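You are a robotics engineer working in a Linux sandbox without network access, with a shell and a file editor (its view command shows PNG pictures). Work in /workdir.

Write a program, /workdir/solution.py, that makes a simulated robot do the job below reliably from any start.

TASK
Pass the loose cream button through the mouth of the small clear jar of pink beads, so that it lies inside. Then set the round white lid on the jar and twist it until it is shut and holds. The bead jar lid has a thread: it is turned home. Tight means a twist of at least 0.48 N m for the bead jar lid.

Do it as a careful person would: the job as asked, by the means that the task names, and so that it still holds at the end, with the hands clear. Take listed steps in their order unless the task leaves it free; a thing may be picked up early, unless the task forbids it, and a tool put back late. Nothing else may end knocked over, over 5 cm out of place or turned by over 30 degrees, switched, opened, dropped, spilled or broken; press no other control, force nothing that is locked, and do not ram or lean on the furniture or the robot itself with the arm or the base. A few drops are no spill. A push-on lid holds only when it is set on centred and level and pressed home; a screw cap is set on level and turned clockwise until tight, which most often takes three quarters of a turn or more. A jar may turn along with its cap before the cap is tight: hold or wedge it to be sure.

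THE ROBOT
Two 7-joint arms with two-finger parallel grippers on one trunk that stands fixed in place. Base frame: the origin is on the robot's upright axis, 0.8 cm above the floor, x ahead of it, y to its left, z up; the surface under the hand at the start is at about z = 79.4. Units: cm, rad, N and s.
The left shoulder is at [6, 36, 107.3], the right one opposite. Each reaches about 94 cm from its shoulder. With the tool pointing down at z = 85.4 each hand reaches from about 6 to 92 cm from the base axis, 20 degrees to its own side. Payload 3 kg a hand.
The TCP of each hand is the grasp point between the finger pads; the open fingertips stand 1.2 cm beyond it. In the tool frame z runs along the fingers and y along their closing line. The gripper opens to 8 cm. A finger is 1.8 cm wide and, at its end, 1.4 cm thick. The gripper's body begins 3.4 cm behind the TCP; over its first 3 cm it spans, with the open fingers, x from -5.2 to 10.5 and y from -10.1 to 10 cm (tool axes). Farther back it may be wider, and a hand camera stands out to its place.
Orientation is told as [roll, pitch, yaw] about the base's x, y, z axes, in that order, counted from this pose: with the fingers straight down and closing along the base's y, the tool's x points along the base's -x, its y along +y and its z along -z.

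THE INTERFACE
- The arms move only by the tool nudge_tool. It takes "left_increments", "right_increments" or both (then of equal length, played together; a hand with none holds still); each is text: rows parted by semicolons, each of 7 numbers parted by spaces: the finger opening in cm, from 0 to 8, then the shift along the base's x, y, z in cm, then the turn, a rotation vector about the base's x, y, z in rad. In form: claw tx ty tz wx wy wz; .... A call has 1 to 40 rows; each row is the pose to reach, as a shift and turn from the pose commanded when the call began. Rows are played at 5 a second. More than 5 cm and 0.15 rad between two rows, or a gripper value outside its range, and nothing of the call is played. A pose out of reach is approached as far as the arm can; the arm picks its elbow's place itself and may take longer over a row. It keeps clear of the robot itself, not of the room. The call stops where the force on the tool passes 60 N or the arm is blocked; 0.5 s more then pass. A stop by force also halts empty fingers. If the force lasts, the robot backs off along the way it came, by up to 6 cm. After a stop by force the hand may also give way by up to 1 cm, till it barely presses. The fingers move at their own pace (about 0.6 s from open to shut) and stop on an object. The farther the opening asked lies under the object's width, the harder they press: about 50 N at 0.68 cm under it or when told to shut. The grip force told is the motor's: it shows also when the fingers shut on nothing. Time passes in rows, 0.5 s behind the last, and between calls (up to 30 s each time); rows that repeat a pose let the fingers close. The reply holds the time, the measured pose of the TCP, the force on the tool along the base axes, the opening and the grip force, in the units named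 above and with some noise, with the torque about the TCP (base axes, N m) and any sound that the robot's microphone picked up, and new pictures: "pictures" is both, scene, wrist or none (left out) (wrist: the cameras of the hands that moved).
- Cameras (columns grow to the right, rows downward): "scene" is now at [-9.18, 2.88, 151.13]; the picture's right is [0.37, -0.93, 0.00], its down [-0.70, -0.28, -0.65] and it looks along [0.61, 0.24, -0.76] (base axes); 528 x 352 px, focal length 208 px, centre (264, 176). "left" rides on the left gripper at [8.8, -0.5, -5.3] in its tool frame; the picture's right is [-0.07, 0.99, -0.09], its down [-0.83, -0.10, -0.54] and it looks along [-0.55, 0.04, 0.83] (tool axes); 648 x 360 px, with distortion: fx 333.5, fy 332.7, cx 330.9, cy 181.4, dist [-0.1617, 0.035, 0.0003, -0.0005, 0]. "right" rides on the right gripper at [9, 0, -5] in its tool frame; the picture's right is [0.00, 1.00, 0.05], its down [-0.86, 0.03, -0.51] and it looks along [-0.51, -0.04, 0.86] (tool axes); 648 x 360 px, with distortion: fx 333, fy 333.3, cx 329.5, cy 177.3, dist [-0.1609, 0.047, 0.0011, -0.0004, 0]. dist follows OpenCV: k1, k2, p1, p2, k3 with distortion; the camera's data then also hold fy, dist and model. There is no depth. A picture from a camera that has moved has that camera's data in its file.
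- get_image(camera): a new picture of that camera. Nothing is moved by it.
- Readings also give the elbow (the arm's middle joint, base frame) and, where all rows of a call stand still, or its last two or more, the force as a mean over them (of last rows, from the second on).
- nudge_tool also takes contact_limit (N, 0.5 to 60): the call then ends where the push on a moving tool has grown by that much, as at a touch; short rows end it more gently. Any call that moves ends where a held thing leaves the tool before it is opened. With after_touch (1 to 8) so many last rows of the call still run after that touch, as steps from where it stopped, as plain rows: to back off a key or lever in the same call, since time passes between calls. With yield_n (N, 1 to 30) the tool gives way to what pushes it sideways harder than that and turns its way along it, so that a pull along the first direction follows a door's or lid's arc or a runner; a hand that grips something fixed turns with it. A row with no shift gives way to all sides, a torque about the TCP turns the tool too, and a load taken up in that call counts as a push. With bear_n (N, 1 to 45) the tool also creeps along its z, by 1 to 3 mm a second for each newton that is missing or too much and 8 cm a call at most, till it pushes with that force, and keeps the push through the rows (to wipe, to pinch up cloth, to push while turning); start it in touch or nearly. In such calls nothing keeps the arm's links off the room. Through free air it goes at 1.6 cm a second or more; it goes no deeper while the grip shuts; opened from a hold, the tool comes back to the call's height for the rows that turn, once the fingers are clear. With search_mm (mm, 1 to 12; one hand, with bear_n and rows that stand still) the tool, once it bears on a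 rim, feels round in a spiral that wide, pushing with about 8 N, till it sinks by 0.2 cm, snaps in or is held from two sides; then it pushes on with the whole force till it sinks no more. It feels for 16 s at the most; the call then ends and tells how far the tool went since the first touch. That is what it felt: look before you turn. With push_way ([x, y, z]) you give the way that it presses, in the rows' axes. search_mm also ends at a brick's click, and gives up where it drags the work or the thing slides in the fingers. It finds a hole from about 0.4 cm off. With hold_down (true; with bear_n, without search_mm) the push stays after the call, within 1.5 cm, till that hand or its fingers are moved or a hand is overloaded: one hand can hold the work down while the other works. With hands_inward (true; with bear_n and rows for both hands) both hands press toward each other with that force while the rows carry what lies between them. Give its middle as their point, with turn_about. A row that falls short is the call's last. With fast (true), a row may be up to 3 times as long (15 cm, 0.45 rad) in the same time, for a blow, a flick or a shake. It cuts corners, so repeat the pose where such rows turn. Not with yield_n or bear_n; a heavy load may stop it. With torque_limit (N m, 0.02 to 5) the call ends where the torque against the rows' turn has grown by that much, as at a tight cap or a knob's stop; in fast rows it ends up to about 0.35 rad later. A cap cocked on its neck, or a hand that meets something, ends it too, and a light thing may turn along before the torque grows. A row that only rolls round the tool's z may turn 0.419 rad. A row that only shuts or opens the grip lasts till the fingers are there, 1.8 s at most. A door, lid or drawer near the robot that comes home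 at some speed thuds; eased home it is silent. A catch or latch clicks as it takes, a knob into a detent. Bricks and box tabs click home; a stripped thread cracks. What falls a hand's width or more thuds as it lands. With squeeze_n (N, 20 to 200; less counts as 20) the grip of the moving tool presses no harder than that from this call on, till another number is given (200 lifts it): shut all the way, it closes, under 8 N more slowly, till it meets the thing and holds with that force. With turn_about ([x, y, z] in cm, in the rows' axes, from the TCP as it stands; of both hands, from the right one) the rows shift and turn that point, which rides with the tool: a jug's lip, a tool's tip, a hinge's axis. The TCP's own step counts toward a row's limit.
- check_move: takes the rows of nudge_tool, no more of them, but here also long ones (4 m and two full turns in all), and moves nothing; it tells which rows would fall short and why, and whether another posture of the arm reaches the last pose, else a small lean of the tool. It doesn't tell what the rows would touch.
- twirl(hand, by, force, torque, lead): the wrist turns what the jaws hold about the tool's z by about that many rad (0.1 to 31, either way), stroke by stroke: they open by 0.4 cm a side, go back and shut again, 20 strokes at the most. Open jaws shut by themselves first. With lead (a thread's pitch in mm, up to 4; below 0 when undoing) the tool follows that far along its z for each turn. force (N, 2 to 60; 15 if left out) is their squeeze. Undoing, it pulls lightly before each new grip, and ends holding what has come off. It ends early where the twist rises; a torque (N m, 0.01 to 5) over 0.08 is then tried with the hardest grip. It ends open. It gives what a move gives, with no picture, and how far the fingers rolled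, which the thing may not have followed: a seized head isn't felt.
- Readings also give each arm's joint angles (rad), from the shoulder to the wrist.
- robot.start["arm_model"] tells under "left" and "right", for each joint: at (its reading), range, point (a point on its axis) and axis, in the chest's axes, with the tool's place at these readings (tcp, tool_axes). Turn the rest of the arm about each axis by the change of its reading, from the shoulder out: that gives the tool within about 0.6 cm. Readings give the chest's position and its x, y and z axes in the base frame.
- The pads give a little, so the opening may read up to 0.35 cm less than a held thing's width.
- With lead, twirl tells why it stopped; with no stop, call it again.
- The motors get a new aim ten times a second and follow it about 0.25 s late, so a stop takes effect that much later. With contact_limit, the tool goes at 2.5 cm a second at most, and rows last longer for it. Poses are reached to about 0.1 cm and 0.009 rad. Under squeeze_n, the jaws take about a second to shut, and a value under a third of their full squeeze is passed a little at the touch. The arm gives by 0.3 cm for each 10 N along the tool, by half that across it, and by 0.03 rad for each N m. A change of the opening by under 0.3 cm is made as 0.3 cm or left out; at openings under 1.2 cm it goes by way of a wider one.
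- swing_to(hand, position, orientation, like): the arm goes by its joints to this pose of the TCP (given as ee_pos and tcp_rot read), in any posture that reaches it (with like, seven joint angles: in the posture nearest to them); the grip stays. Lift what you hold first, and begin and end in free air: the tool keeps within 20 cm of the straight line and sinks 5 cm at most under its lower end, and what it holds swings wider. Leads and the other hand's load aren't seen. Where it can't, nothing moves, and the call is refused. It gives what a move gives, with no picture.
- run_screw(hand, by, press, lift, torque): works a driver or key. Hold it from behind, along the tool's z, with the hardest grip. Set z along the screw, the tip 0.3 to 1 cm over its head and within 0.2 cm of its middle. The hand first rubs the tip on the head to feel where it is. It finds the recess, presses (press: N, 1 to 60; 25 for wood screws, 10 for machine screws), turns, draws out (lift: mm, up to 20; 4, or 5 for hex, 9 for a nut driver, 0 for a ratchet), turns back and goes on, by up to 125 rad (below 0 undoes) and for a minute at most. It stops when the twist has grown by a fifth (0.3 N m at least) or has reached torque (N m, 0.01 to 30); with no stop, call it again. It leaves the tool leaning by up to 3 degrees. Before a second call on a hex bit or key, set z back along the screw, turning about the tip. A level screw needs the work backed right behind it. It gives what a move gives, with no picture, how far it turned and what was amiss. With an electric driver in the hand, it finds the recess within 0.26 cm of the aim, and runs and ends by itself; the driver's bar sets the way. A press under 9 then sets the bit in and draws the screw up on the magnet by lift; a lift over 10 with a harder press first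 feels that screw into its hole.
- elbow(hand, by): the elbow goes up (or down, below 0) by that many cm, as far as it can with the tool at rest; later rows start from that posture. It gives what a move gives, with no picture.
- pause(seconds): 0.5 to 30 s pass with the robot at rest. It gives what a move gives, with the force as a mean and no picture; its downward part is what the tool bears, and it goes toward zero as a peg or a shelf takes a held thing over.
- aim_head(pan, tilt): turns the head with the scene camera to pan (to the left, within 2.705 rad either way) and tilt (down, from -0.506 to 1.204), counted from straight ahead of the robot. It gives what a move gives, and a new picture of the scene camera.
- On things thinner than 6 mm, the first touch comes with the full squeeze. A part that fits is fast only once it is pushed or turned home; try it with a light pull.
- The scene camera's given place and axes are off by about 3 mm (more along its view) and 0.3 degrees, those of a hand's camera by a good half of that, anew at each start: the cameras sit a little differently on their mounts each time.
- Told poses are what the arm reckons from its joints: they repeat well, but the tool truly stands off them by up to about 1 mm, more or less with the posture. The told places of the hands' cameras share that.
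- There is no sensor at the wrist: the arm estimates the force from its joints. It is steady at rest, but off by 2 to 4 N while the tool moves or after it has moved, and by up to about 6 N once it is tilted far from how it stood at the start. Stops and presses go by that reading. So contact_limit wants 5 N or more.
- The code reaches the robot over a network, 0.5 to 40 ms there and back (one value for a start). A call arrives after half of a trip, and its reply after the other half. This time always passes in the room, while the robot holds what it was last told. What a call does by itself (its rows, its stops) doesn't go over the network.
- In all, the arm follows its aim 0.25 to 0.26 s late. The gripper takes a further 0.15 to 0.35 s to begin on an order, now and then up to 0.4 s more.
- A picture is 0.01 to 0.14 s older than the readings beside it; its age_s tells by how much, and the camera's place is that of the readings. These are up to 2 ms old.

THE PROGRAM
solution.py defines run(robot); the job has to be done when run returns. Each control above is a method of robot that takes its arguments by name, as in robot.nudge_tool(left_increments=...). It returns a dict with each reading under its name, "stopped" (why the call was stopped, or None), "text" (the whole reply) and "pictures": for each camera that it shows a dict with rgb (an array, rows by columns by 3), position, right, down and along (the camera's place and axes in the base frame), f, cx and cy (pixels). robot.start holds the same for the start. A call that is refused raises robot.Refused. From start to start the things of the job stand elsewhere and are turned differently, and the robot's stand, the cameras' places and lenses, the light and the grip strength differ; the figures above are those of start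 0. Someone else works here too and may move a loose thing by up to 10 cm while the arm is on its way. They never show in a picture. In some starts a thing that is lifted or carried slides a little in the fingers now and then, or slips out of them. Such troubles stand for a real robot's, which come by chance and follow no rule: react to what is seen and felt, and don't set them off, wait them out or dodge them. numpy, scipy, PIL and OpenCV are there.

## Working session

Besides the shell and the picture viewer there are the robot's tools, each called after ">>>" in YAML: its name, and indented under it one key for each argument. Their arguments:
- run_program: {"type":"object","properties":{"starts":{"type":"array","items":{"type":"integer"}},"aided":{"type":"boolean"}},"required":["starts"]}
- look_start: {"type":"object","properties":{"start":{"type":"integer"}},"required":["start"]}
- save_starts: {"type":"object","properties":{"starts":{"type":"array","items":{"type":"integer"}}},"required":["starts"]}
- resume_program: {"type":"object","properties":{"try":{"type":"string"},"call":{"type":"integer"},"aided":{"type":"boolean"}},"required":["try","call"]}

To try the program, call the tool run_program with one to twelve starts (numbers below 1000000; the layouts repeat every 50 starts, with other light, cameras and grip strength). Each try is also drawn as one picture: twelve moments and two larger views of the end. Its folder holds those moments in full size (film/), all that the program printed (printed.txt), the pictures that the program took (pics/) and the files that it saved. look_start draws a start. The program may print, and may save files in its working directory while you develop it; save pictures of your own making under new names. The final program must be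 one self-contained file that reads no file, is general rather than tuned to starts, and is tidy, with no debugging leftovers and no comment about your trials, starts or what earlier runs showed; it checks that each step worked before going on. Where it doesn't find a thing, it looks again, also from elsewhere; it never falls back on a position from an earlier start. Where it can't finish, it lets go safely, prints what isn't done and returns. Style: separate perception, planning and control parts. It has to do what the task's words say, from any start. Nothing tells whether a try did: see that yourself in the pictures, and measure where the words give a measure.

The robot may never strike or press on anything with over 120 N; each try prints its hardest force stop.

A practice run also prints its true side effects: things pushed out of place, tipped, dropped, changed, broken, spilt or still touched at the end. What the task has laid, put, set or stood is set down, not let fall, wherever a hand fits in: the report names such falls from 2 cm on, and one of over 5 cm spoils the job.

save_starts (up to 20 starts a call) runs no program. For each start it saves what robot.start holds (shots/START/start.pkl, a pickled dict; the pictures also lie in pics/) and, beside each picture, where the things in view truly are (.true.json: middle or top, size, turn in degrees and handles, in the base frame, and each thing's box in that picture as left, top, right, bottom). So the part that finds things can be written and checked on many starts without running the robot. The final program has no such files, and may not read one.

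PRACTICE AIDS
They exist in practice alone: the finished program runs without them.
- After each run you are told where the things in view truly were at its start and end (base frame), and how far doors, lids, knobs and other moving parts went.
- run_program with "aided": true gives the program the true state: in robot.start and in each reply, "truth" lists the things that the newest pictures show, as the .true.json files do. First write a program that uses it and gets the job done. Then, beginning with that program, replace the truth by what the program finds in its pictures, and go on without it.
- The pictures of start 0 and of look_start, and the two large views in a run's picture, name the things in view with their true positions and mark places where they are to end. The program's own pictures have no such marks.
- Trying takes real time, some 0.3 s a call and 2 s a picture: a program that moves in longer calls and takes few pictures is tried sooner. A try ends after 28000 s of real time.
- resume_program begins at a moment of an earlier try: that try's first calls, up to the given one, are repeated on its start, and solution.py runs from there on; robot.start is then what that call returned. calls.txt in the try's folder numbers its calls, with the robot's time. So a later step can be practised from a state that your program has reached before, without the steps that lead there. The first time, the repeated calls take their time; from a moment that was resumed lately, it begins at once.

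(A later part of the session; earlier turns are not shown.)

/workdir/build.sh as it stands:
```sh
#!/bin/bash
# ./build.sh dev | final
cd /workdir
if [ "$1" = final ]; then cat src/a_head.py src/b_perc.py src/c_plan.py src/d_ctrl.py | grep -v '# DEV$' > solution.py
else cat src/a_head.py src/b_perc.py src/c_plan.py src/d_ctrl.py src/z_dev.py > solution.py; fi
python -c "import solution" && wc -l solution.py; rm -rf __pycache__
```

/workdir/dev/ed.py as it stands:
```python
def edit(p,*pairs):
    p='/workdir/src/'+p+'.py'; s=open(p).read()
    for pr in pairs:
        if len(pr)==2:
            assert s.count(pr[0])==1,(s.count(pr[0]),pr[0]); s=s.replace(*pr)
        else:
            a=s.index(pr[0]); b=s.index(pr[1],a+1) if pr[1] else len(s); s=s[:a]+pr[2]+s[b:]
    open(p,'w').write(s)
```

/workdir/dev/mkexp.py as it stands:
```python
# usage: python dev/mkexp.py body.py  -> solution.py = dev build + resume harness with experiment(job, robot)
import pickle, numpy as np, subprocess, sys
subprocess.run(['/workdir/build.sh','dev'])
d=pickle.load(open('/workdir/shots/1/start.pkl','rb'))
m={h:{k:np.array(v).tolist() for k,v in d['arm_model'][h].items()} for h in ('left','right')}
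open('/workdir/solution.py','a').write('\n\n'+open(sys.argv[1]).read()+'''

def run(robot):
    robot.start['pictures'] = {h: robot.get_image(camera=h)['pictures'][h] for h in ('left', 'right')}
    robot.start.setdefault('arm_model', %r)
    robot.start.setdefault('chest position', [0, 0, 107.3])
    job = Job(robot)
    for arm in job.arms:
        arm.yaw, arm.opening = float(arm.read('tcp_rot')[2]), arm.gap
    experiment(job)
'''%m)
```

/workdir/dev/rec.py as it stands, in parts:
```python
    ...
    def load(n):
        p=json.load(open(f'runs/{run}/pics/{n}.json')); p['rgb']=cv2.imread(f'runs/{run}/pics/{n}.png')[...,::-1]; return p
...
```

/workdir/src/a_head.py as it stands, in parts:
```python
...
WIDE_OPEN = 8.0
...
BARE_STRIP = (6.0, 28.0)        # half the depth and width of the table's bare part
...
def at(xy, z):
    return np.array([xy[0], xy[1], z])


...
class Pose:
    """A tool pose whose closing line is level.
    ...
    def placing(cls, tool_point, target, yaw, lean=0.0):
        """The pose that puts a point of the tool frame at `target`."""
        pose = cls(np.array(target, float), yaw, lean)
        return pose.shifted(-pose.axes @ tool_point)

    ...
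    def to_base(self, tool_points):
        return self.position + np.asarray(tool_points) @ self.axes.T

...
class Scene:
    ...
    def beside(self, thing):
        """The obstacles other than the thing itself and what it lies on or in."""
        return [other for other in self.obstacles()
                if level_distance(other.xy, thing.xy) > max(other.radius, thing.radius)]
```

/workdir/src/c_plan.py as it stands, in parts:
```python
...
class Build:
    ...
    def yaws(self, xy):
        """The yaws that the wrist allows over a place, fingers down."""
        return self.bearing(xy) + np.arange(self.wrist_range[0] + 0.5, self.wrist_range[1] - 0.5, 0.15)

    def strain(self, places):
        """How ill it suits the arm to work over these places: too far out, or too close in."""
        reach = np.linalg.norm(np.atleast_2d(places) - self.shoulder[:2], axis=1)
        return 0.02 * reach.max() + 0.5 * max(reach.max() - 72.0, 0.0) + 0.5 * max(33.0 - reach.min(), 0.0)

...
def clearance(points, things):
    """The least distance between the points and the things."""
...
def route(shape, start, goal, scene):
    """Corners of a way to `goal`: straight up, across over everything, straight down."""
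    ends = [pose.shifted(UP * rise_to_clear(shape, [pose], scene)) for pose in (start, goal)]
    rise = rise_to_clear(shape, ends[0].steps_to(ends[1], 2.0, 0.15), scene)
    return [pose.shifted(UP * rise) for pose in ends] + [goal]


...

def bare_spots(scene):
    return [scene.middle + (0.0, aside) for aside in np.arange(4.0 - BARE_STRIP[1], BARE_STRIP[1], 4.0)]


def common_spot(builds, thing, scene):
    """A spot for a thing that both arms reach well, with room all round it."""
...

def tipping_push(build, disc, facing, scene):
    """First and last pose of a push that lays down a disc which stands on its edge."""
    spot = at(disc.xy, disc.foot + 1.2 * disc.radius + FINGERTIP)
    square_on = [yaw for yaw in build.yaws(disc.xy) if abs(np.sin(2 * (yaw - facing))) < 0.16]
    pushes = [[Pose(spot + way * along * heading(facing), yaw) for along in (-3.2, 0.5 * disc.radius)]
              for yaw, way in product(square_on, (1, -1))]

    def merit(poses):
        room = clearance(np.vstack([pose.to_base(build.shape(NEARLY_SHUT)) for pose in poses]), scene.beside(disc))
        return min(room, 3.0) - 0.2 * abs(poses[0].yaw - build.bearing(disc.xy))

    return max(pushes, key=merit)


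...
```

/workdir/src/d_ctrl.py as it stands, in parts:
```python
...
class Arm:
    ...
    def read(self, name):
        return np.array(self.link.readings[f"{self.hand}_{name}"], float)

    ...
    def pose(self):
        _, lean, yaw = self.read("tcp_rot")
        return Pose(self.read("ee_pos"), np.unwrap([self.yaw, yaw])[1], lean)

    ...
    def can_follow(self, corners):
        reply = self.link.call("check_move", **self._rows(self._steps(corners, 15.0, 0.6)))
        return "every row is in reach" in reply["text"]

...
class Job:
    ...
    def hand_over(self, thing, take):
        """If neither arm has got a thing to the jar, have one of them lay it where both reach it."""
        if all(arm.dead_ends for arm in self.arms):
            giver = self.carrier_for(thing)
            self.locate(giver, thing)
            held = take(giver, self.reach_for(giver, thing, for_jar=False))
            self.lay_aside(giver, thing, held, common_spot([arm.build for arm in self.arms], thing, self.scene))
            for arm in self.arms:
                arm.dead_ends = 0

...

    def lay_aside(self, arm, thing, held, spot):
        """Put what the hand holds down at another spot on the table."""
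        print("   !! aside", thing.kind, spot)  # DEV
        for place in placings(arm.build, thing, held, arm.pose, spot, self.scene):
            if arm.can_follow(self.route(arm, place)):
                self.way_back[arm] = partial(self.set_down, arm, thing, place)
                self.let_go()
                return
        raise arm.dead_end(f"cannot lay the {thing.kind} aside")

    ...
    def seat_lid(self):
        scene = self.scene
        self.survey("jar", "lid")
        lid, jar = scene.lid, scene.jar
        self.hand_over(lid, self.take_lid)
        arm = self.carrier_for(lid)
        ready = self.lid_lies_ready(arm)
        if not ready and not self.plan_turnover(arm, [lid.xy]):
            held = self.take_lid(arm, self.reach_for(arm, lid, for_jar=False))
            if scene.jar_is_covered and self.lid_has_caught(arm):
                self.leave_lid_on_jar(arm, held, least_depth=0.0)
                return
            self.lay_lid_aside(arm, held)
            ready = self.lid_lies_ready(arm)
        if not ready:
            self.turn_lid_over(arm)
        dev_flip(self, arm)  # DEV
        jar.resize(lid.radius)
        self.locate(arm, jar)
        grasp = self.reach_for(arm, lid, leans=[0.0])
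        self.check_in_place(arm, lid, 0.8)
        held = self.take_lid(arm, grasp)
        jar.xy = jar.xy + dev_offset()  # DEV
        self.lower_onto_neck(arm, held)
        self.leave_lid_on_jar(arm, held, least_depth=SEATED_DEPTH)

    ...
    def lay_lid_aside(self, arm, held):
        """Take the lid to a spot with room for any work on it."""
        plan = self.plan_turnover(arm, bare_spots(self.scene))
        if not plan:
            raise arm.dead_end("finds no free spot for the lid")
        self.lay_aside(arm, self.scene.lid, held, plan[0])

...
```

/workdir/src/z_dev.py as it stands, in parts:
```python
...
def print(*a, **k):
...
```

```bash
cd /workdir && python - <<'E'
exec(open('/workdir/dev/ed.py').read())
edit('d_ctrl',("""        self.hand_over(lid, self.take_lid)
""","""        if not scene.jar_is_covered:
            self.hand_over(lid, self.take_lid)
"""))
E
cat > dev/e47.py <<'E'
ATTEMPTS = 6
def experiment(job):
    job.run()
E
python dev/mkexp.py dev/e47.py; sed -n 45,60p runs/048_start47/calls.txt | cut -c1-160; ls runs | tail -20
```

```text
1700 solution.py
45 68.3 s nudge_tool
46 68.4 s check_move
47 71.9 s nudge_tool
48 75.5 s nudge_tool
49 76.2 s nudge_tool
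50 77.0 s nudge_tool
51 77.7 s nudge_tool
52 78.7 s pause
53 78.7 s get_image
54 78.8 s check_move
55 78.8 s check_move
56 82.6 s nudge_tool
57 83.6 s pause
58 83.6 s get_image
59 84.6 s check_move
60 84.6 s check_move
046_start284
046_start285
047_start36
047_start37
047_start38
047_start39
047_start40
047_start41
047_start42
047_start43
047_start44
047_start45
048_start46
048_start47
048_start48
048_start49
049_start48
050_start48
051_start48
052_start48
```

>>> resume_program:
  try: "048_start47"
  call: 53
  aided: true

```text
start 47: the program ran to its end; ended at 231 s after 112 calls; force stops 0; side effects: none; picture: runs/053_start47/film.png
truly, at the start (base frame, cm): button middle [54.5, 21.7, 71.6], turned -102.0 degrees; bead jar top [61.6, 25.9, 71.8], turned -103.0 degrees; bead jar middle [61.6, 25.9, 74.6], turned -103.0 degrees; bead jar lid middle [56.4, -10.0, 72.0], turned -111.0 degrees; tumbler middle [58.8, 6.3, 76.0], turned 113.0 degrees
truly, at the end (base frame, cm): button middle [56.0, 12.4, 71.6], turned -102.0 degrees; bead jar top [61.6, 25.9, 71.8], turned -103.0 degrees; bead jar middle [61.6, 25.9, 74.6], turned -103.0 degrees
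truly, parts that move: garden stamp case spine turns from 0 (shut) to 90 (open) degrees: 90 at the start, 90 to 90 on the way, 90 at the end; tea stamp case spine turns from 0 (shut) to 90 (open) degrees: -0 at the start, -0 to -0 on the way, -0 at the end; tea stamp case sleeve turns from 0 (shut) to 5 (open) degrees: -0 at the start, -0 to -0 on the way, -0 at the end; tea stamp case lid turns from 0 (shut) to 90 (open) degrees: -0 at the start, -0 to -0 on the way, -0 at the end; garden stamp case sleeve turns from 0 (shut) to 5 (open) degrees: -0 at the start, -0 to -0 on the way, -0 at the end; garden stamp case lid turns from 0 (shut) to 90 (open) degrees: 90 at the start, 90 to 90 on the way, 90 at the end; month stamp case spine turns from 0 (shut) to 90 (open) degrees: -0 at the start, -0 to -0 on the way, -0 at the end; month stamp case lid turns from 0 (shut) to 90 (open) degrees: -0 at the start, -0 to -0 on the way, -0 at the end
Setback in putting the button into the jar: the left hand has no way to fetch the button
Setback in putting the button into the jar: the right hand cannot look down on the jar
Setback in putting the button into the jar: the left hand has no way to fetch the button
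   !! aside button [57.8  -2.54]
Setback in putting the button into the jar: the right hand cannot lay the button aside
Setback in putting the button into the jar: the left hand has no way to fetch the button
Setback in putting the button into the jar: the right hand cannot look down on the jar
Not done: putting the button into the jar, setting the lid on the jar, turning the lid home, tightening the lid
```

```bash
cd /workdir && cut -c1-220 runs/053_start47/dev.txt | head -80
```

```text
   candidate jar [61.51 25.88] 0.23 False
   candidate lid [56.19 -9.81] 2.32 False
   candidate button [55.7 12.3] 1.78 False
   survey 71.8 [('button', array([55.7, 12.3])), ('lid', array([56.19, -9.81])), ('jar', array([61.51, 25.88])), ('glass', array([58.8,  6.4]))]
   mouth 0.38 [-0.02 -0.  ]
   mouth 0.43 [-0.   -0.06]
   locate jar err [-0.04  0.  ] dia 5.3 [4.9, 4.9, 6.2] z 71.8 78.48 [71.4, 77.7] [ 0.04 -0.05]
   locate button err [-0.05  0.12] dia 1.96 [2.1, 2.0, 0.3] z 71.8 72.13 [71.4, 71.8] [ 0.04 -0.05]
Setback in putting the button into the jar: the left hand has no way to fetch the button
   check: right hand would fall short: row 7, 8 (row 7: the arm is stretched; short by 4.7 cm and 0.052 rad; no clear posture reaches the last pose from here)
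   check: right hand would fall short: row 7, 8 (row 7: the arm is stretched; short by 5.3 cm and 0.14 rad; no clear posture reaches the last pose from here)
Setback in putting the button into the jar: the right hand cannot look down on the jar
   locate button err [-0.04  0.11] dia 1.96 [2.1, 2.0, 0.3] z 71.8 72.13 [71.4, 71.8] [ 0.04 -0.05]
Setback in putting the button into the jar: the left hand has no way to fetch the button
   locate button err [0.04 0.02] dia 2.01 [2.1, 2.0, 0.3] z 71.8 72.13 [71.4, 71.8] [-0.07  0.13]
   grasp right -1.75 1.74 0.65
   in place button [-0.08 -0.26]
   !! aside button [57.8  -2.54]
   check: right hand would fall short: row 3 (row 3: the arm is stretched; short by 2.5 cm and 0.489 rad; another posture of the arm reaches the last pose)
Setback in putting the button into the jar: the right hand cannot lay the button aside
   shift button ['0.480', '0.066', '0.693'] [-0.59 -0.11 -0.  ]
   mouth 0.42 [-0.04 -0.03]
   locate jar err [-0.09  0.  ] dia 5.3 [4.9, 4.9, 6.2] z 71.46 78.14 [71.4, 77.7] [ 0.04 -0.05]
   button area 0.0
   locate button err [-0.01  0.  ] dia 1.97 [2.1, 2.0, 0.3] z 71.46 71.77 [71.4, 71.8] [ 0.04 -0.05]
Setback in putting the button into the jar: the left hand has no way to fetch the button
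   check: right hand would fall short: row 7, 8 (row 7: the arm is stretched; short by 4.8 cm and 0.052 rad; no clear posture reaches the last pose from here)
   check: right hand would fall short: row 7, 8 (row 7: the arm is stretched; short by 5.3 cm and 0.14 rad; no clear posture reaches the last pose from here)
Setback in putting the button into the jar: the right hand cannot look down on the jar
   ok: taking the hands away 231.1
Not done: putting the button into the jar, setting the lid on the jar, turning the lid home, tightening the lid
```

View /workdir/runs/053_start47/film.png

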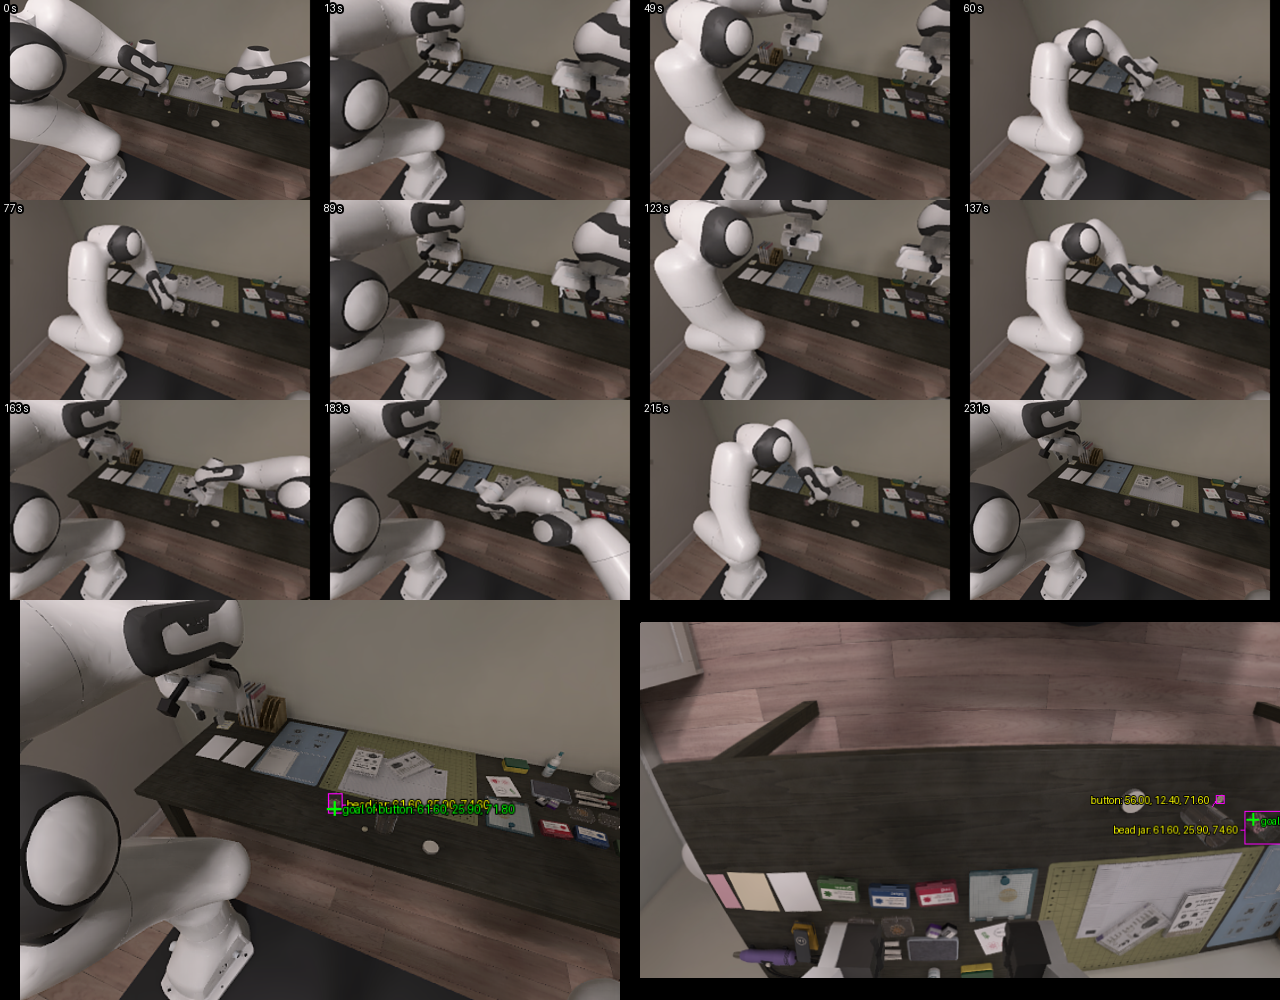

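```bash
cd /workdir; python - <<'E'
exec(open('/workdir/dev/ed.py').read())
edit('c_plan',("def bare_spots(scene):","def tipping_push",'''def bare_spots(scene, ahead=0.0):
    return [scene.middle + (ahead, aside) for aside in np.arange(4.0 - BARE_STRIP[1], BARE_STRIP[1], 4.0)]


def common_spots(builds, thing, scene):
    """Spots for a thing with room all round it, those first that both arms reach well."""
    def room(spot):
        return clearance(at(spot, scene.table)[None], scene.beside(thing))

    spots = [spot for spot in bare_spots(scene) + bare_spots(scene, ahead=-4.0) if room(spot) > 5.5]
    return sorted(spots, key=lambda spot: max(build.strain(spot) for build in builds) - min(room(spot), 11.0) / 3)


def placings(build, thing, held, pose, spots, scene):
    """Poses that lay a held thing flat, spot by spot, those first that are nearest to `pose` in yaw."""
    shape, obstacles = build.shape(WIDE_OPEN), scene.beside(thing)
    for spot in spots:
        for yaw in sorted(build.yaws(spot)[::2], key=lambda yaw: abs(yaw - pose.yaw)):
            place = Pose.placing(held, at(spot, scene.table), yaw, pose.lean)
            if clearance(place.to_base(shape), obstacles) > 1.0:
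                yield place


'''))
edit('d_ctrl',("common_spot([arm","common_spots([arm"),
("""    def lay_aside(self, arm, thing, held, spot):
        \"\"\"Put what the hand holds down at another spot on the table.\"\"\"
        print("   !! aside", thing.kind, spot)  # DEV
        for place in placings(arm.build, thing, held, arm.pose, spot, self.scene):
            if arm.can_follow(self.route(arm, place)):
""","""    def lay_aside(self, arm, thing, held, spots):
        \"\"\"Put what the hand holds down at the first of these spots that it reaches.\"\"\"
        for place in placings(arm.build, thing, held, arm.pose, spots, self.scene):
            if arm.can_follow(self.route(arm, place)):
                print("   !! aside", thing.kind, place)  # DEV
"""),("held, plan[0])","held, [plan[0]])"))
import pickle
d=pickle.load(open('/workdir/shots/1/start.pkl','rb'))
print([d['arm_model'][h]['range'] for h in ('left','right')])
E
python dev/mkexp.py dev/e47.py
```

```text
[[[-2.86234, 2.86234], [-1.72788, 1.72788], [-2.86234, 2.86234], [0.10472, 3.03687], [-2.86234, 2.86234], [-0.57596, 3.12414], [-3.64774, 2.07694]], [[-2.86234, 2.86234], [-1.72788, 1.72788], [-2.86234, 2.86234], [0.10472, 3.03687], [-2.86234, 2.86234], [-0.57596, 3.12414], [-3.64774, 2.07694]]]
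1702 solution.py
```

>>> resume_program:
  try: "048_start47"
  call: 53
  aided: true

```text
start 47: the program ran to its end; ended at 507 s after 350 calls; force stops 0; side effects: none; picture: runs/054_start47/film.png
truly, at the start (base frame, cm): button middle [54.5, 21.7, 71.6], turned -102.0 degrees; bead jar top [61.6, 25.9, 71.8], turned -103.0 degrees; bead jar middle [61.6, 25.9, 74.6], turned -103.0 degrees; bead jar lid middle [56.4, -10.0, 72.0], turned -111.0 degrees; tumbler middle [58.8, 6.3, 76.0], turned 113.0 degrees
truly, at the end (base frame, cm): button middle [62.0, 25.5, 74.3], turned -127.0 degrees; bead jar top [61.8, 25.9, 71.8], turned -109.0 degrees; bead jar middle [61.8, 25.9, 74.6], turned -109.0 degrees
truly, parts that move: tea stamp case sleeve turns from 0 (shut) to 5 (open) degrees: -0 at the start, -0 to -0 on the way, -0 at the end; tea stamp case lid turns from 0 (shut) to 90 (open) degrees: -0 at the start, -0 to -0 on the way, -0 at the end; tea stamp case spine turns from 0 (shut) to 90 (open) degrees: -0 at the start, -0 to -0 on the way, -0 at the end; garden stamp case spine turns from 0 (shut) to 90 (open) degrees: 90 at the start, 90 to 90 on the way, 90 at the end; month stamp case spine turns from 0 (shut) to 90 (open) degrees: -0 at the start, -0 to -0 on the way, -0 at the end; garden stamp case sleeve turns from 0 (shut) to 5 (open) degrees: -0 at the start, -0 to -0 on the way, -0 at the end; garden stamp case lid turns from 0 (shut) to 90 (open) degrees: 90 at the start, 90 to 90 on the way, 90 at the end; month stamp case lid turns from 0 (shut) to 90 (open) degrees: -0 at the start, -0 to -0 on the way, -0 at the end
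Setback in putting the button into the jar: the left hand has no way to fetch the button
Setback in putting the button into the jar: the right hand cannot look down on the jar
Setback in putting the button into the jar: the left hand has no way to fetch the button
   !! aside button Pose(position=array([53.75, 17.41, 72.97]), yaw=2.8640716213552797, lean=0.503)
The lid is tightened with 0.97 N m.
The job is done.
```

```bash
cd /workdir; cut -c1-220 runs/054_start47/dev.txt | tail -n +14| head -80
```

```text
   locate button err [-0.03  0.08] dia 1.93 [2.1, 2.0, 0.3] z 71.81 72.14 [71.4, 71.8] [ 0.   -0.09]
Setback in putting the button into the jar: the left hand has no way to fetch the button
   check: right hand would fall short: row 7, 8 (row 7: joint 7 at its end (1 is at the shoulder); short by 0.7 cm and 1.868 rad; another posture of the arm reaches the l
   locate button err [0.08 0.17] dia 1.97 [2.1, 2.0, 0.3] z 71.81 72.14 [71.4, 71.8] [0. 0.]
   check: right hand would fall short: row 7, 8 (row 7: the arm is stretched; short by 0.9 cm and 4.66 rad; another posture of the arm reaches the last pose)
   check: right hand would fall short: row 4, 5, 6 (row 4: the arm is stretched; short by 1.2 cm and 0.419 rad; no clear posture reaches the last pose from here; it does 
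   check: right hand would fall short: row 4, 5, 6 (row 4: the arm is stretched; short by 0.4 cm and 0.192 rad; another posture of the arm reaches the last pose)
   check: right hand would fall short: row 4, 5 (row 4: the arm is stretched; short by 0.6 cm and 0.244 rad; another posture of the arm reaches the last pose)
   check: right hand would fall short: row 4, 5 (row 4: the arm is stretched; short by 0.7 cm and 0.279 rad; another posture of the arm reaches the last pose)
   check: right hand would fall short: row 4, 5, 6, 7, 8 (row 4: the arm is stretched; short by 0.8 cm and 0.419 rad; another posture of the arm reaches the last pose)
   check: right hand would fall short: row 4, 5, 6, 7, 8 (row 4: the arm is stretched; short by 0.8 cm and 0.401 rad; another posture of the arm reaches the last pose)
   check: right hand would fall short: row 4, 5, 6, 7, 8 (row 4: the arm is stretched; short by 0.9 cm and 0.454 rad; another posture of the arm reaches the last pose)
   grasp right -0.96 1.59 0.5
   in place button [-0.16 -0.48]
   check: right hand would fall short: row 2, 3 (row 2: the arm is stretched; short by 1.0 cm and 0.035 rad; no clear posture reaches the last pose from here; it does wit
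   !! aside button Pose(position=array([53.75, 17.41, 72.97]), yaw=2.8640716213552797, lean=0.503)
   shift button ['0.345', '0.074', '0.713'] [-0.17 -0.58 -0.  ]
   mouth 0.44 [-0.08 -0.03]
   locate jar err [-0.06  0.05] dia 5.3 [4.9, 4.9, 6.2] z 71.44 78.12 [71.4, 77.7] [ 0.   -0.09]
   check: left hand would fall short: row 7, 8 (row 7: joint 5, 6 at its end (1 is at the shoulder); short by 0.5 cm and 0.593 rad; another posture of the arm reaches the
   locate button err [-0.05  0.09] dia 1.97 [2.1, 2.0, 0.3] z 71.44 71.75 [71.4, 71.8] [ 0.   -0.09]
   grasp left 0.77 -0.22 -0.4
   in place button [-0.05 -0.01]
   mouth 0.47 [ 0.02 -0.04]
   locate jar err [-0.03 -0.03] dia 5.3 [4.9, 4.9, 6.2] z 71.44 78.12 [71.4, 77.7] [ 0.   -0.09]
   in place jar [ 0.03 -0.14]
   rim jar err [-0.03 -0.03] dia 5.3 [4.9, 4.9, 6.2] z 71.44 78.12 [71.4, 77.7] 71.44478108158921
   mouth 0.46 [-0.01 -0.06]
   locate jar err [-0.01 -0.04] dia 5.3 [4.9, 4.9, 6.2] z 71.44 78.12 [71.4, 77.7] [ 0.   -0.09]
   button area 0.78
   ok: putting the button into the jar 278.3
   locate lid err [0.01 0.04] dia 4.86 [5.0, 5.0, 1.1] z 71.44 72.66 [71.4, 72.6] [ 0.   -0.09]
   hollow 0.04
   check: left hand would fall short: row 7, 8, 9 (row 7: joint 2, 7 at its end (1 is at the shoulder); short by 1.2 cm and 0.925 rad; another posture of the arm reaches 
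   mouth 0.53 [ 0.01 -0.04]
   locate jar err [-0.03 -0.02] dia 4.86 [4.9, 4.9, 6.2] z 71.44 77.57 [71.4, 77.7] [ 0.   -0.09]
   grasp left 2.0 -0.74 0.0
   in place lid [-0.24  0.19]
   in place jar [ 0.1 -0.3]
   touch [0. 0.] [-0.02 -0.07 -0.  ] [-0.2 -0.7  0.3]
   shift jar ['0.232', '0.064', '0.240'] [-0.01 -0.01  0.79]
   in place jar [-0.06 -0.11]
   touch [0.13 0.  ] [ 0.09 -0.01 -0.  ] [0.2 0.  1.2]
   shift jar ['0.218', '0.058', '0.248'] [ 0.   -0.03  0.71]
   in place jar [-0.04 -0.12]
   touch [0.07 0.11] [ 0.01  0.09 -0.55] [0.7 0.8 1.1]
   shift lid ['0.206', '0.024', '0.192'] [0.42 0.43 0.  ]
   lid below rim 0.58 0.234
   ok: setting the lid on the jar 350.4
   locate lid err [-0.07 -0.04] dia 4.83 [5.0, 5.0, 1.1] z 77.13 78.27 [77.1, 78.3] [ 0.   -0.09]
   stroke [ 0.09  0.01 -0.14] [ 2.9  0.3 15.4]
   shift lid ['0.243', '0.029', '0.170'] [0.46 0.38 0.  ]
   stroke [ 0.11 -0.01 -0.12] [ 0.7  2.  15. ]
   shift lid ['0.257', '0.023', '0.167'] [0.46 0.38 0.  ]
   lid below rim 0.85 0.353
   ok: turning the lid home 409.7
   locate lid err [-0.05  0.02] dia 4.83 [5.0, 5.0, 1.1] z 76.86 78.0 [76.9, 78.0] [ 0.   -0.09]
   check: right hand would fall short: row 7, 8, 9, 10 (row 7: the arm is stretched; short by 11.1 cm and 0.419 rad; no clear posture reaches the last pose from here)
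   check: right hand would fall short: row 7, 8, 9, 10 (row 7: the arm is stretched; short by 1.2 cm and 0.035 rad; another posture of the arm reaches the last pose)
   check: right hand would fall short: row 7, 8, 9, 10 (row 7: the arm is stretched; short by 2.4 cm and 0.07 rad; another posture of the arm reaches the last pose)
   check: right hand would fall short: row 7, 8, 9, 10 (row 7: the arm is stretched; short by 9.1 cm and 0.332 rad; no clear posture reaches the last pose from here)
   check: right hand would fall short: row 7, 8, 9, 10 (row 7: the arm is stretched; short by 3.6 cm and 0.105 rad; another posture of the arm reaches the last pose)
   check: right hand would fall short: row 7, 8, 9, 10 (row 7: the arm is stretched; short by 8.1 cm and 0.279 rad; no clear posture reaches the last pose from here)
   check: right hand would fall short: row 8, 9 (row 8: the arm is stretched; short by 2.8 cm and 0.0 rad; another posture of the arm reaches the last pose)
   check: right hand would fall short: row 7, 8, 9, 10 (row 7: the arm is stretched; short by 7.0 cm and 0.227 rad; no clear posture reaches the last pose from here)
   check: right hand would fall short: row 7, 8, 9, 10 (row 7: the arm is stretched; short by 2.4 cm and 0.07 rad; another posture of the arm reaches the last pose)
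   check: right hand would fall short: row 7, 8, 9, 10 (row 7: the arm is stretched; short by 5.9 cm and 0.192 rad; no clear posture reaches the last pose from here; it d
   check: right hand would fall short: row 7, 8, 9, 10 (row 7: the arm is stretched; short by 4.8 cm and 0.14 rad; no clear posture reaches the last pose from here; it do
   check: right hand would fall short: row 7, 8, 9 (row 7: the arm is stretched; short by 12.7 cm and 0.209 rad; no clear posture reaches the last pose from here)
   check: right hand would fall short: row 8, 9 (row 8: the arm is stretched; short by 2.8 cm and 0.0 rad; another posture of the arm reaches the last pose)
   check: right hand would fall short: row 7, 8, 9, 10 (row 7: the arm is stretched; short by 4.7 cm and 0.14 rad; no clear posture reaches the last pose from here; it do
   check: right hand would fall short: row 7, 8, 9 (row 7: the arm is stretched; short by 12.7 cm and 0.209 rad; no clear posture reaches the last pose from here)
   check: right hand would fall short: row 7, 8, 9 (row 7: the arm is stretched; short by 12.7 cm and 0.209 rad; no clear posture reaches the last pose from here)
   plan -2.71 left [ 1.12  1.17  0.45 75.13  0.89 -0.87  0.33 78.28]
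   in place lid [0.04 0.02]
0.09/-0.07 0.08/-0.02 0.02/-0.09 0.03/-0.03 0.06/0.01 -0.03/-0.03 0.00/-0.04 0.01/-0.10 0.03/-0.08 -0.00/0.08 -0.08/-0.01 -0.02/0.06 4.79 4.86 44.3 [-1.5  0.6 -1.4]
0.04/0.08 0.03/0.08 0.59/0.64 0.74/0.89 1.01/0.97 4.79 4.86 43.8 [-0.4  1.2 -0.9]
   shift lid ['0.194', '0.011', '0.193'] [-0.54  0.26 -0.  ]
   in place lid [0.05 0.07]
The lid is tightened with 0.97 N m.
```

View /workdir/runs/054_start47/film.png

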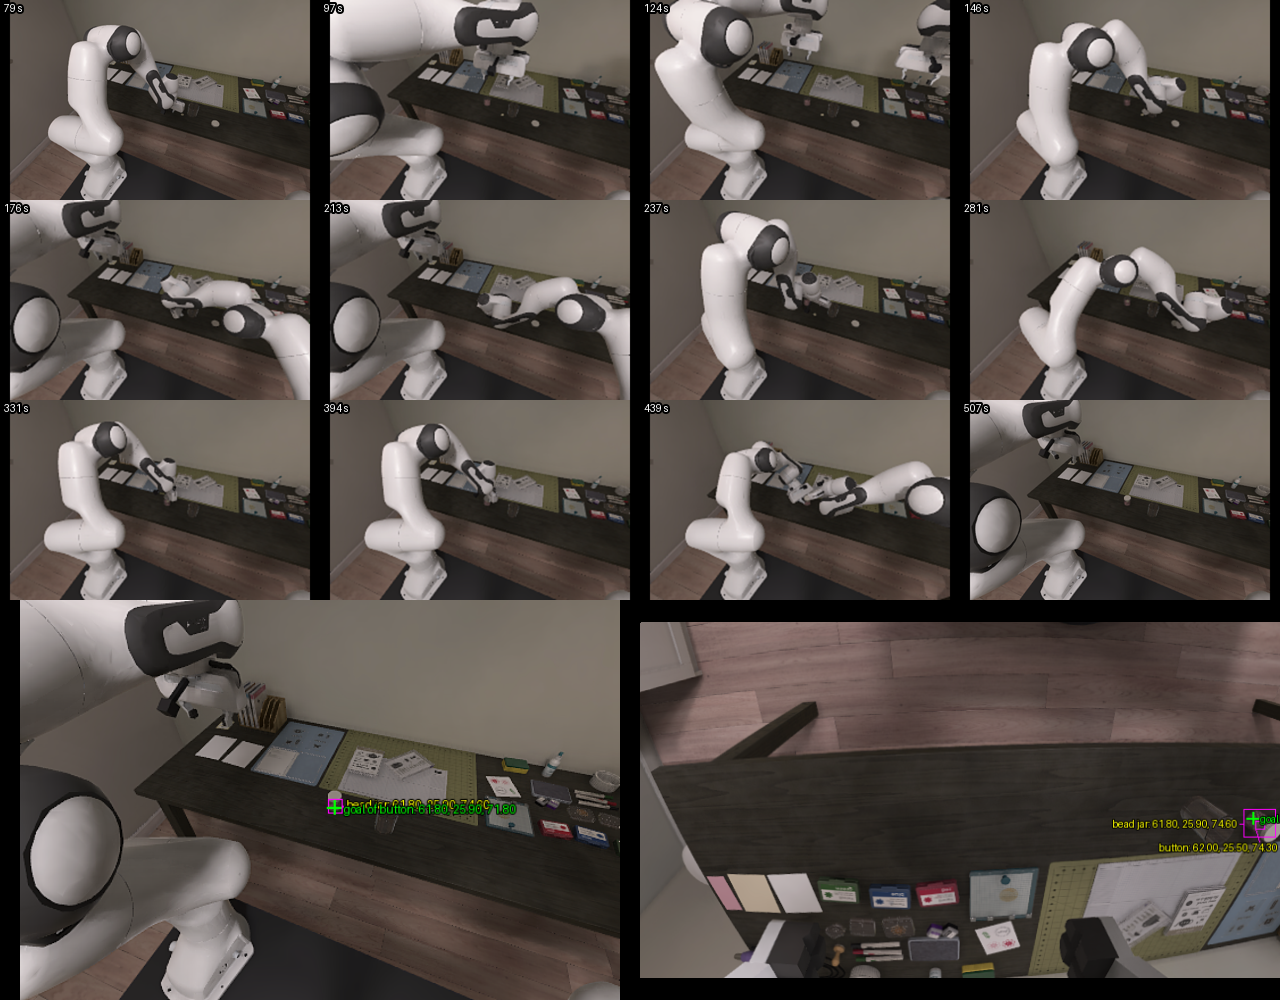

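>>> resume_program:
  try: "048_start46"
  call: 59
  aided: true

```text
start 46: the program ran to its end; ended at 104 s after 14 calls; force stops 0; side effects: none; picture: runs/055_start46/film.png
truly, at the start (base frame, cm): button middle [64.4, 15.6, 79.7], turned -126.0 degrees; bead jar top [64.3, -5.7, 79.9], turned -113.0 degrees; bead jar middle [64.3, -5.7, 82.9], turned -113.0 degrees; bead jar lid middle [58.4, -24.1, 80.1], turned -84.0 degrees; tumbler middle [58.9, 30.2, 84.7], turned -63.0 degrees; round greeting stamp middle [74.6, -47.6, 80.3], turned 85.0 degrees; stamp positioner lid middle [74.0, -49.2, 80.7], turned to -0.0 degrees (shut 0.0, open 174.0); stamp positioner middle [74.9, -49.2, 80.1], turned -95.0 degrees; grid paper pad middle [84.7, -3.4, 79.9], turned -95.0 degrees; garden stamp case middle [83.5, 38.0, 80.1], turned -93.0 degrees; tea stamp case sleeve middle [94.2, 10.8, 81.6], turned to -0.0 degrees (shut 0.0, open 5.0); tea stamp case lid middle [94.1, 10.3, 81.4], turned to -0.0 degrees (shut 0.0, open 90.0)
truly, at the end (base frame, cm): button middle [63.0, 23.9, 79.7], turned -127.0 degrees; bead jar top [64.3, -5.7, 79.9], turned -113.0 degrees; bead jar middle [64.3, -5.7, 82.9], turned -113.0 degrees
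truly, parts that move: stamp positioner lid turns from 0 (shut) to 174 (open) degrees: -0 at the start, -0 to -0 on the way, -0 at the end; tea stamp case sleeve turns from 0 (shut) to 5 (open) degrees: -0 at the start, -0 to -0 on the way, -0 at the end; tea stamp case lid turns from 0 (shut) to 90 (open) degrees: -0 at the start, -0 to -0 on the way, -0 at the end; red ink pad lid turns from 0 (shut) to 118 (open) degrees: -0 at the start, -0 to -0 on the way, -0 at the end; month stamp case spine turns from 0 (shut) to 90 (open) degrees: -0 at the start, -0 to -0 on the way, -0 at the end; month stamp case sleeve turns from 0 (shut) to 5 (open) degrees: 0 at the start, 0 to 0 on the way, 0 at the end; month stamp case lid turns from 0 (shut) to 90 (open) degrees: -0 at the start, -0 to -0 on the way, -0 at the end; tea stamp case spine turns from 0 (shut) to 90 (open) degrees: -0 at the start, -0 to -0 on the way, -0 at the end
Setback in putting the button into the jar: the right hand falls short of its goal
Setback in putting the button into the jar: the right hand falls short of its goal
Setback in putting the button into the jar: the right hand falls short of its goal
Setback in putting the button into the jar: the right hand falls short of its goal
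Setback in putting the button into the jar: the right hand falls short of its goal
Setback in putting the button into the jar: the right hand falls short of its goal
Setback in taking the hands away: the right hand falls short of its goal
Setback in taking the hands away: the right hand falls short of its goal
Setback in taking the hands away: the right hand falls short of its goal
Setback in taking the hands away: the right hand falls short of its goal
Not done: putting the button into the jar, setting the lid on the jar, turning the lid home, tightening the lid
```

```bash
cd /workdir && cut -c1-520 runs/055_start46/log.txt | head -20; sed -n 40,64p runs/048_start46/calls.txt | tr '\n' ';'
```

```text
1 91.0 nudge r 8 [ 4.   0.   0.  29.3 -0.  -0.  -0. ]  -> [ 64.3  15.5 107.1] [-0.01 -0.    1.25] [-1.9  0.1 -0.1] 4.0 [ 0.53  1.07  0.72  0.5  -0.62  1.67 -0.4 ]  [[63.0, 23.9, 79.7], [64.3, -5.7, 82.9]] ['right hand out of reach, approached as far as the arm can: row 7 (row 7: the arm is stretched; short by 1.3 cm and 0.0 rad)']
2 91.8 nudge r 2 [4.   0.   0.   4.9  0.   0.01 0.  ]  -> [ 64.26  15.54 107.33] [-0.01 -0.01  1.25] [-1.2 -0.2 -0.1] 4.0 [ 0.54  1.07  0.68  0.48 -0.59  1.67 -0.41]  [[63.0, 23.9, 79.7], [64.3, -5.7, 82.9]] ['right hand out of reach, approached as far as the arm can: row 1 (row 1: the arm is stretched; short by 2.2 cm and 0.0 rad)']
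3 92.7 nudge r 2 [4.   0.   0.   4.67 0.   0.01 0.  ]  -> [ 64.17  15.38 107.69] [-0.01 -0.    1.25] [-0.1  0.9  0. ] 4.0 [ 0.55  1.03  0.56  0.52 -0.48  1.65 -0.42]  [[63.0, 23.9, 79.7], [64.3, -5.7, 82.9]] ['right hand out of reach, approached as far as the arm can: row 1 (row 1: the arm is stretched; short by 2.0 cm and 0.0 rad)']
4 93.5 nudge r 2 [4.   0.   0.   4.31 0.   0.01 0.  ]  -> [ 64.2   15.26 108.07] [-0.   -0.01  1.24] [-1.5  0.3  0.5] 4.0 [ 0.58  1.03  0.49  0.49 -0.41  1.66 -0.44]  [[63.0, 23.9, 79.7], [64.3, -5.7, 82.9]] ['right hand out of reach, approached as far as the arm can: row 1 (row 1: the arm is stretched; short by 1.8 cm and 0.0 rad)']
5 94.5 nudge r 1 [4.   0.   0.   3.93 0.   0.   0.  ]  -> [ 64.05  15.17 108.44] [ 0.   -0.01  1.24] [-1.6  0.3  0.1] 4.0 [ 0.62  0.98  0.33  0.54 -0.27  1.64 -0.46]  [[63.0, 23.9, 79.7], [64.3, -5.7, 82.9]] ['right hand out of reach, approached as far as the arm can: row 1 (row 1: the arm is stretched; short by 3.6 cm and 0.0 rad)']
6 95.2 nudge r 1 [4.   0.   0.   3.56 0.   0.   0.  ]  -> [ 63.94  15.11 108.93] [ 0.   -0.01  1.24] [-0.6  0.5 -0.5] 4.0 [ 0.64  1.01  0.29  0.46 -0.24  1.68 -0.48]  [[63.0, 23.9, 79.7], [64.3, -5.7, 82.9]] ['right hand out of reach, approached as far as the arm can: row 1 (row 1: the arm is stretched; short by 3.0 cm and 0.0 rad)']
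7 96.2 nudge r 1 [4.   0.   0.   3.07 0.   0.   0.  ]  -> [ 63.83  15.07 109.43] [ 0.   -0.01  1.24] [-1.2 -0.6 -0.5] 4.0 [ 0.65  1.02  0.28  0.44 -0.24  1.69 -0.48]  [[63.0, 23.9, 79.7], [64.3, -5.7, 82.9]] ['right hand out of reach, approached as far as the arm can: row 1 (row 1: the arm is stretched; short by 2.6 cm and 0.0 rad)']
8 96.9 nudge r 1 [4.   0.   0.   2.57 0.   0.   0.  ]  -> [ 63.67  14.91 110.21] [-0.   -0.01  1.24] [-1.9 -0.3  0.1] 4.0 [ 0.65  0.99  0.26  0.47 -0.22  1.69 -0.48]  [[63.0, 23.9, 79.7], [64.3, -5.7, 82.9]] ['right hand out of reach, approached as far as the arm can: row 1 (row 1: the arm is stretched; short by 1.8 cm and 0.0 rad)']
9 97.7 nudge r 1 [4.   0.   0.   1.79 0.   0.   0.  ]  -> [ 63.59  14.83 110.64] [-0.   -0.01  1.24] [-1.4  0.4 -0.6] 4.0 [ 0.65  0.98  0.26  0.47 -0.22  1.69 -0.48]  [[63.0, 23.9, 79.7], [64.3, -5.7, 82.9]] ['right hand out of reach, approached as far as the arm can: row 1 (row 1: the arm is stretched; short by 1.4 cm and 0.0 rad)']
10 98.4 nudge r 1 [4.   0.   0.   1.36 0.   0.   0.  ]  -> [ 63.33  14.7  111.21] [-0.   -0.01  1.24] [-1.3  0.6 -0.4] 4.0 [ 0.66  1.    0.26  0.43 -0.22  1.72 -0.48]  [[63.0, 23.9, 79.7], [64.3, -5.7, 82.9]] ['right hand out of reach, approached as far as the arm can: row 1 (row 1: the arm is stretched; short by 0.8 cm and 0.0 rad)']
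11 100.2 nudge r 1 [4.   0.   0.   0.79 0.   0.   0.  ]  -> [ 63.16  14.6  111.91] [-0.01 -0.01  1.24] [-2.  -0.3 -0.9] 4.0 [ 0.66  0.96  0.22  0.46 -0.19  1.71 -0.48]  [[63.0, 23.9, 79.7], [64.3, -5.7, 82.9]] 
12 104.3 swing r 1 []  -> [ 35.98 -47.95 118.02] [0. 0. 0.] [-1.1  0.9  0. ] 4.0 [-0.38 -0.76  0.    2.47  0.    1.43 -0.39]  [[63.0, 23.9, 79.7], [64.3, -5.7, 82.9]] 
40 61.3 s check_move;41 65.2 s nudge_tool;42 66.2 s pause;43 66.2 s get_image;44 71.8 s nudge_tool;45 73.7 s nudge_tool;46 74.7 s pause;47 74.7 s get_image;48 75.8 s check_move;49 75.8 s check_move;50 77.9 s nudge_tool;51 78.9 s pause;52 79.0 s get_image;53 80.5 s nudge_tool;54 80.6 s check_move;55 83.1 s nudge_tool;56 86.7 s nudge_tool;57 87.5 s nudge_tool;58 88.6 s pause;59 88.6 s get_image;60 88.8 s check_move;61 88.8 s check_move;62 93.3 s nudge_tool;63 94.2 s nudge_tool;64 95.3 s pause;
```

```bash
cd /workdir && cat > dev/e46.py <<'E'
ATTEMPTS = 8
def experiment(job):
    job.scene.table = 79.55
    job.run()
E
python dev/mkexp.py dev/e46.py
```

```text
1702 solution.py
```

>>> resume_program:
  try: "048_start46"
  call: 59
  aided: true

```text
start 46: the program ran to its end; ended at 519 s after 307 calls; force stops 0; side effects: none; picture: runs/056_start46/film.png
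truly, at the start (base frame, cm): button middle [64.4, 15.6, 79.7], turned -126.0 degrees; bead jar top [64.3, -5.7, 79.9], turned -113.0 degrees; bead jar middle [64.3, -5.7, 82.9], turned -113.0 degrees; bead jar lid middle [58.4, -24.1, 80.1], turned -84.0 degrees; tumbler middle [58.9, 30.2, 84.7], turned -63.0 degrees; round greeting stamp middle [74.6, -47.6, 80.3], turned 85.0 degrees; stamp positioner lid middle [74.0, -49.2, 80.7], turned to -0.0 degrees (shut 0.0, open 174.0); stamp positioner middle [74.9, -49.2, 80.1], turned -95.0 degrees; grid paper pad middle [84.7, -3.4, 79.9], turned -95.0 degrees; garden stamp case middle [83.5, 38.0, 80.1], turned -93.0 degrees; tea stamp case sleeve middle [94.2, 10.8, 81.6], turned to -0.0 degrees (shut 0.0, open 5.0); tea stamp case lid middle [94.1, 10.3, 81.4], turned to -0.0 degrees (shut 0.0, open 90.0)
truly, at the end (base frame, cm): button middle [64.2, -5.9, 82.9], turned -97.0 degrees; bead jar top [64.2, -5.3, 79.9], turned -138.0 degrees; bead jar middle [64.2, -5.3, 82.9], turned -138.0 degrees
truly, parts that move: stamp positioner lid turns from 0 (shut) to 174 (open) degrees: -0 at the start, -0 to -0 on the way, -0 at the end; tea stamp case sleeve turns from 0 (shut) to 5 (open) degrees: -0 at the start, -0 to -0 on the way, -0 at the end; tea stamp case lid turns from 0 (shut) to 90 (open) degrees: -0 at the start, -0 to -0 on the way, -0 at the end; tea stamp case spine turns from 0 (shut) to 90 (open) degrees: -0 at the start, -0 to -0 on the way, -0 at the end; garden stamp case spine turns from 0 (shut) to 90 (open) degrees: 90 at the start, 90 to 90 on the way, 90 at the end; garden stamp case sleeve turns from 0 (shut) to 5 (open) degrees: -0 at the start, -0 to -0 on the way, -0 at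 the end; garden stamp case lid turns from 0 (shut) to 90 (open) degrees: 90 at the start, 90 to 90 on the way, 90 at the end; red ink pad lid turns from 0 (shut) to 118 (open) degrees: -0 at the start, -0 to -0 on the way, -0 at the end
   !! 173.7 ['heard: thud', 'stopped in row 10 (left hand): the held thing left the tool; the commanded pose is now the measured one']
Setback in putting the button into the jar: stopped in row 10 (left hand): the held thing left the tool; the commanded pose is now the measured one
   !! clings
The lid is tightened with 0.75 N m.
The job is done.
```

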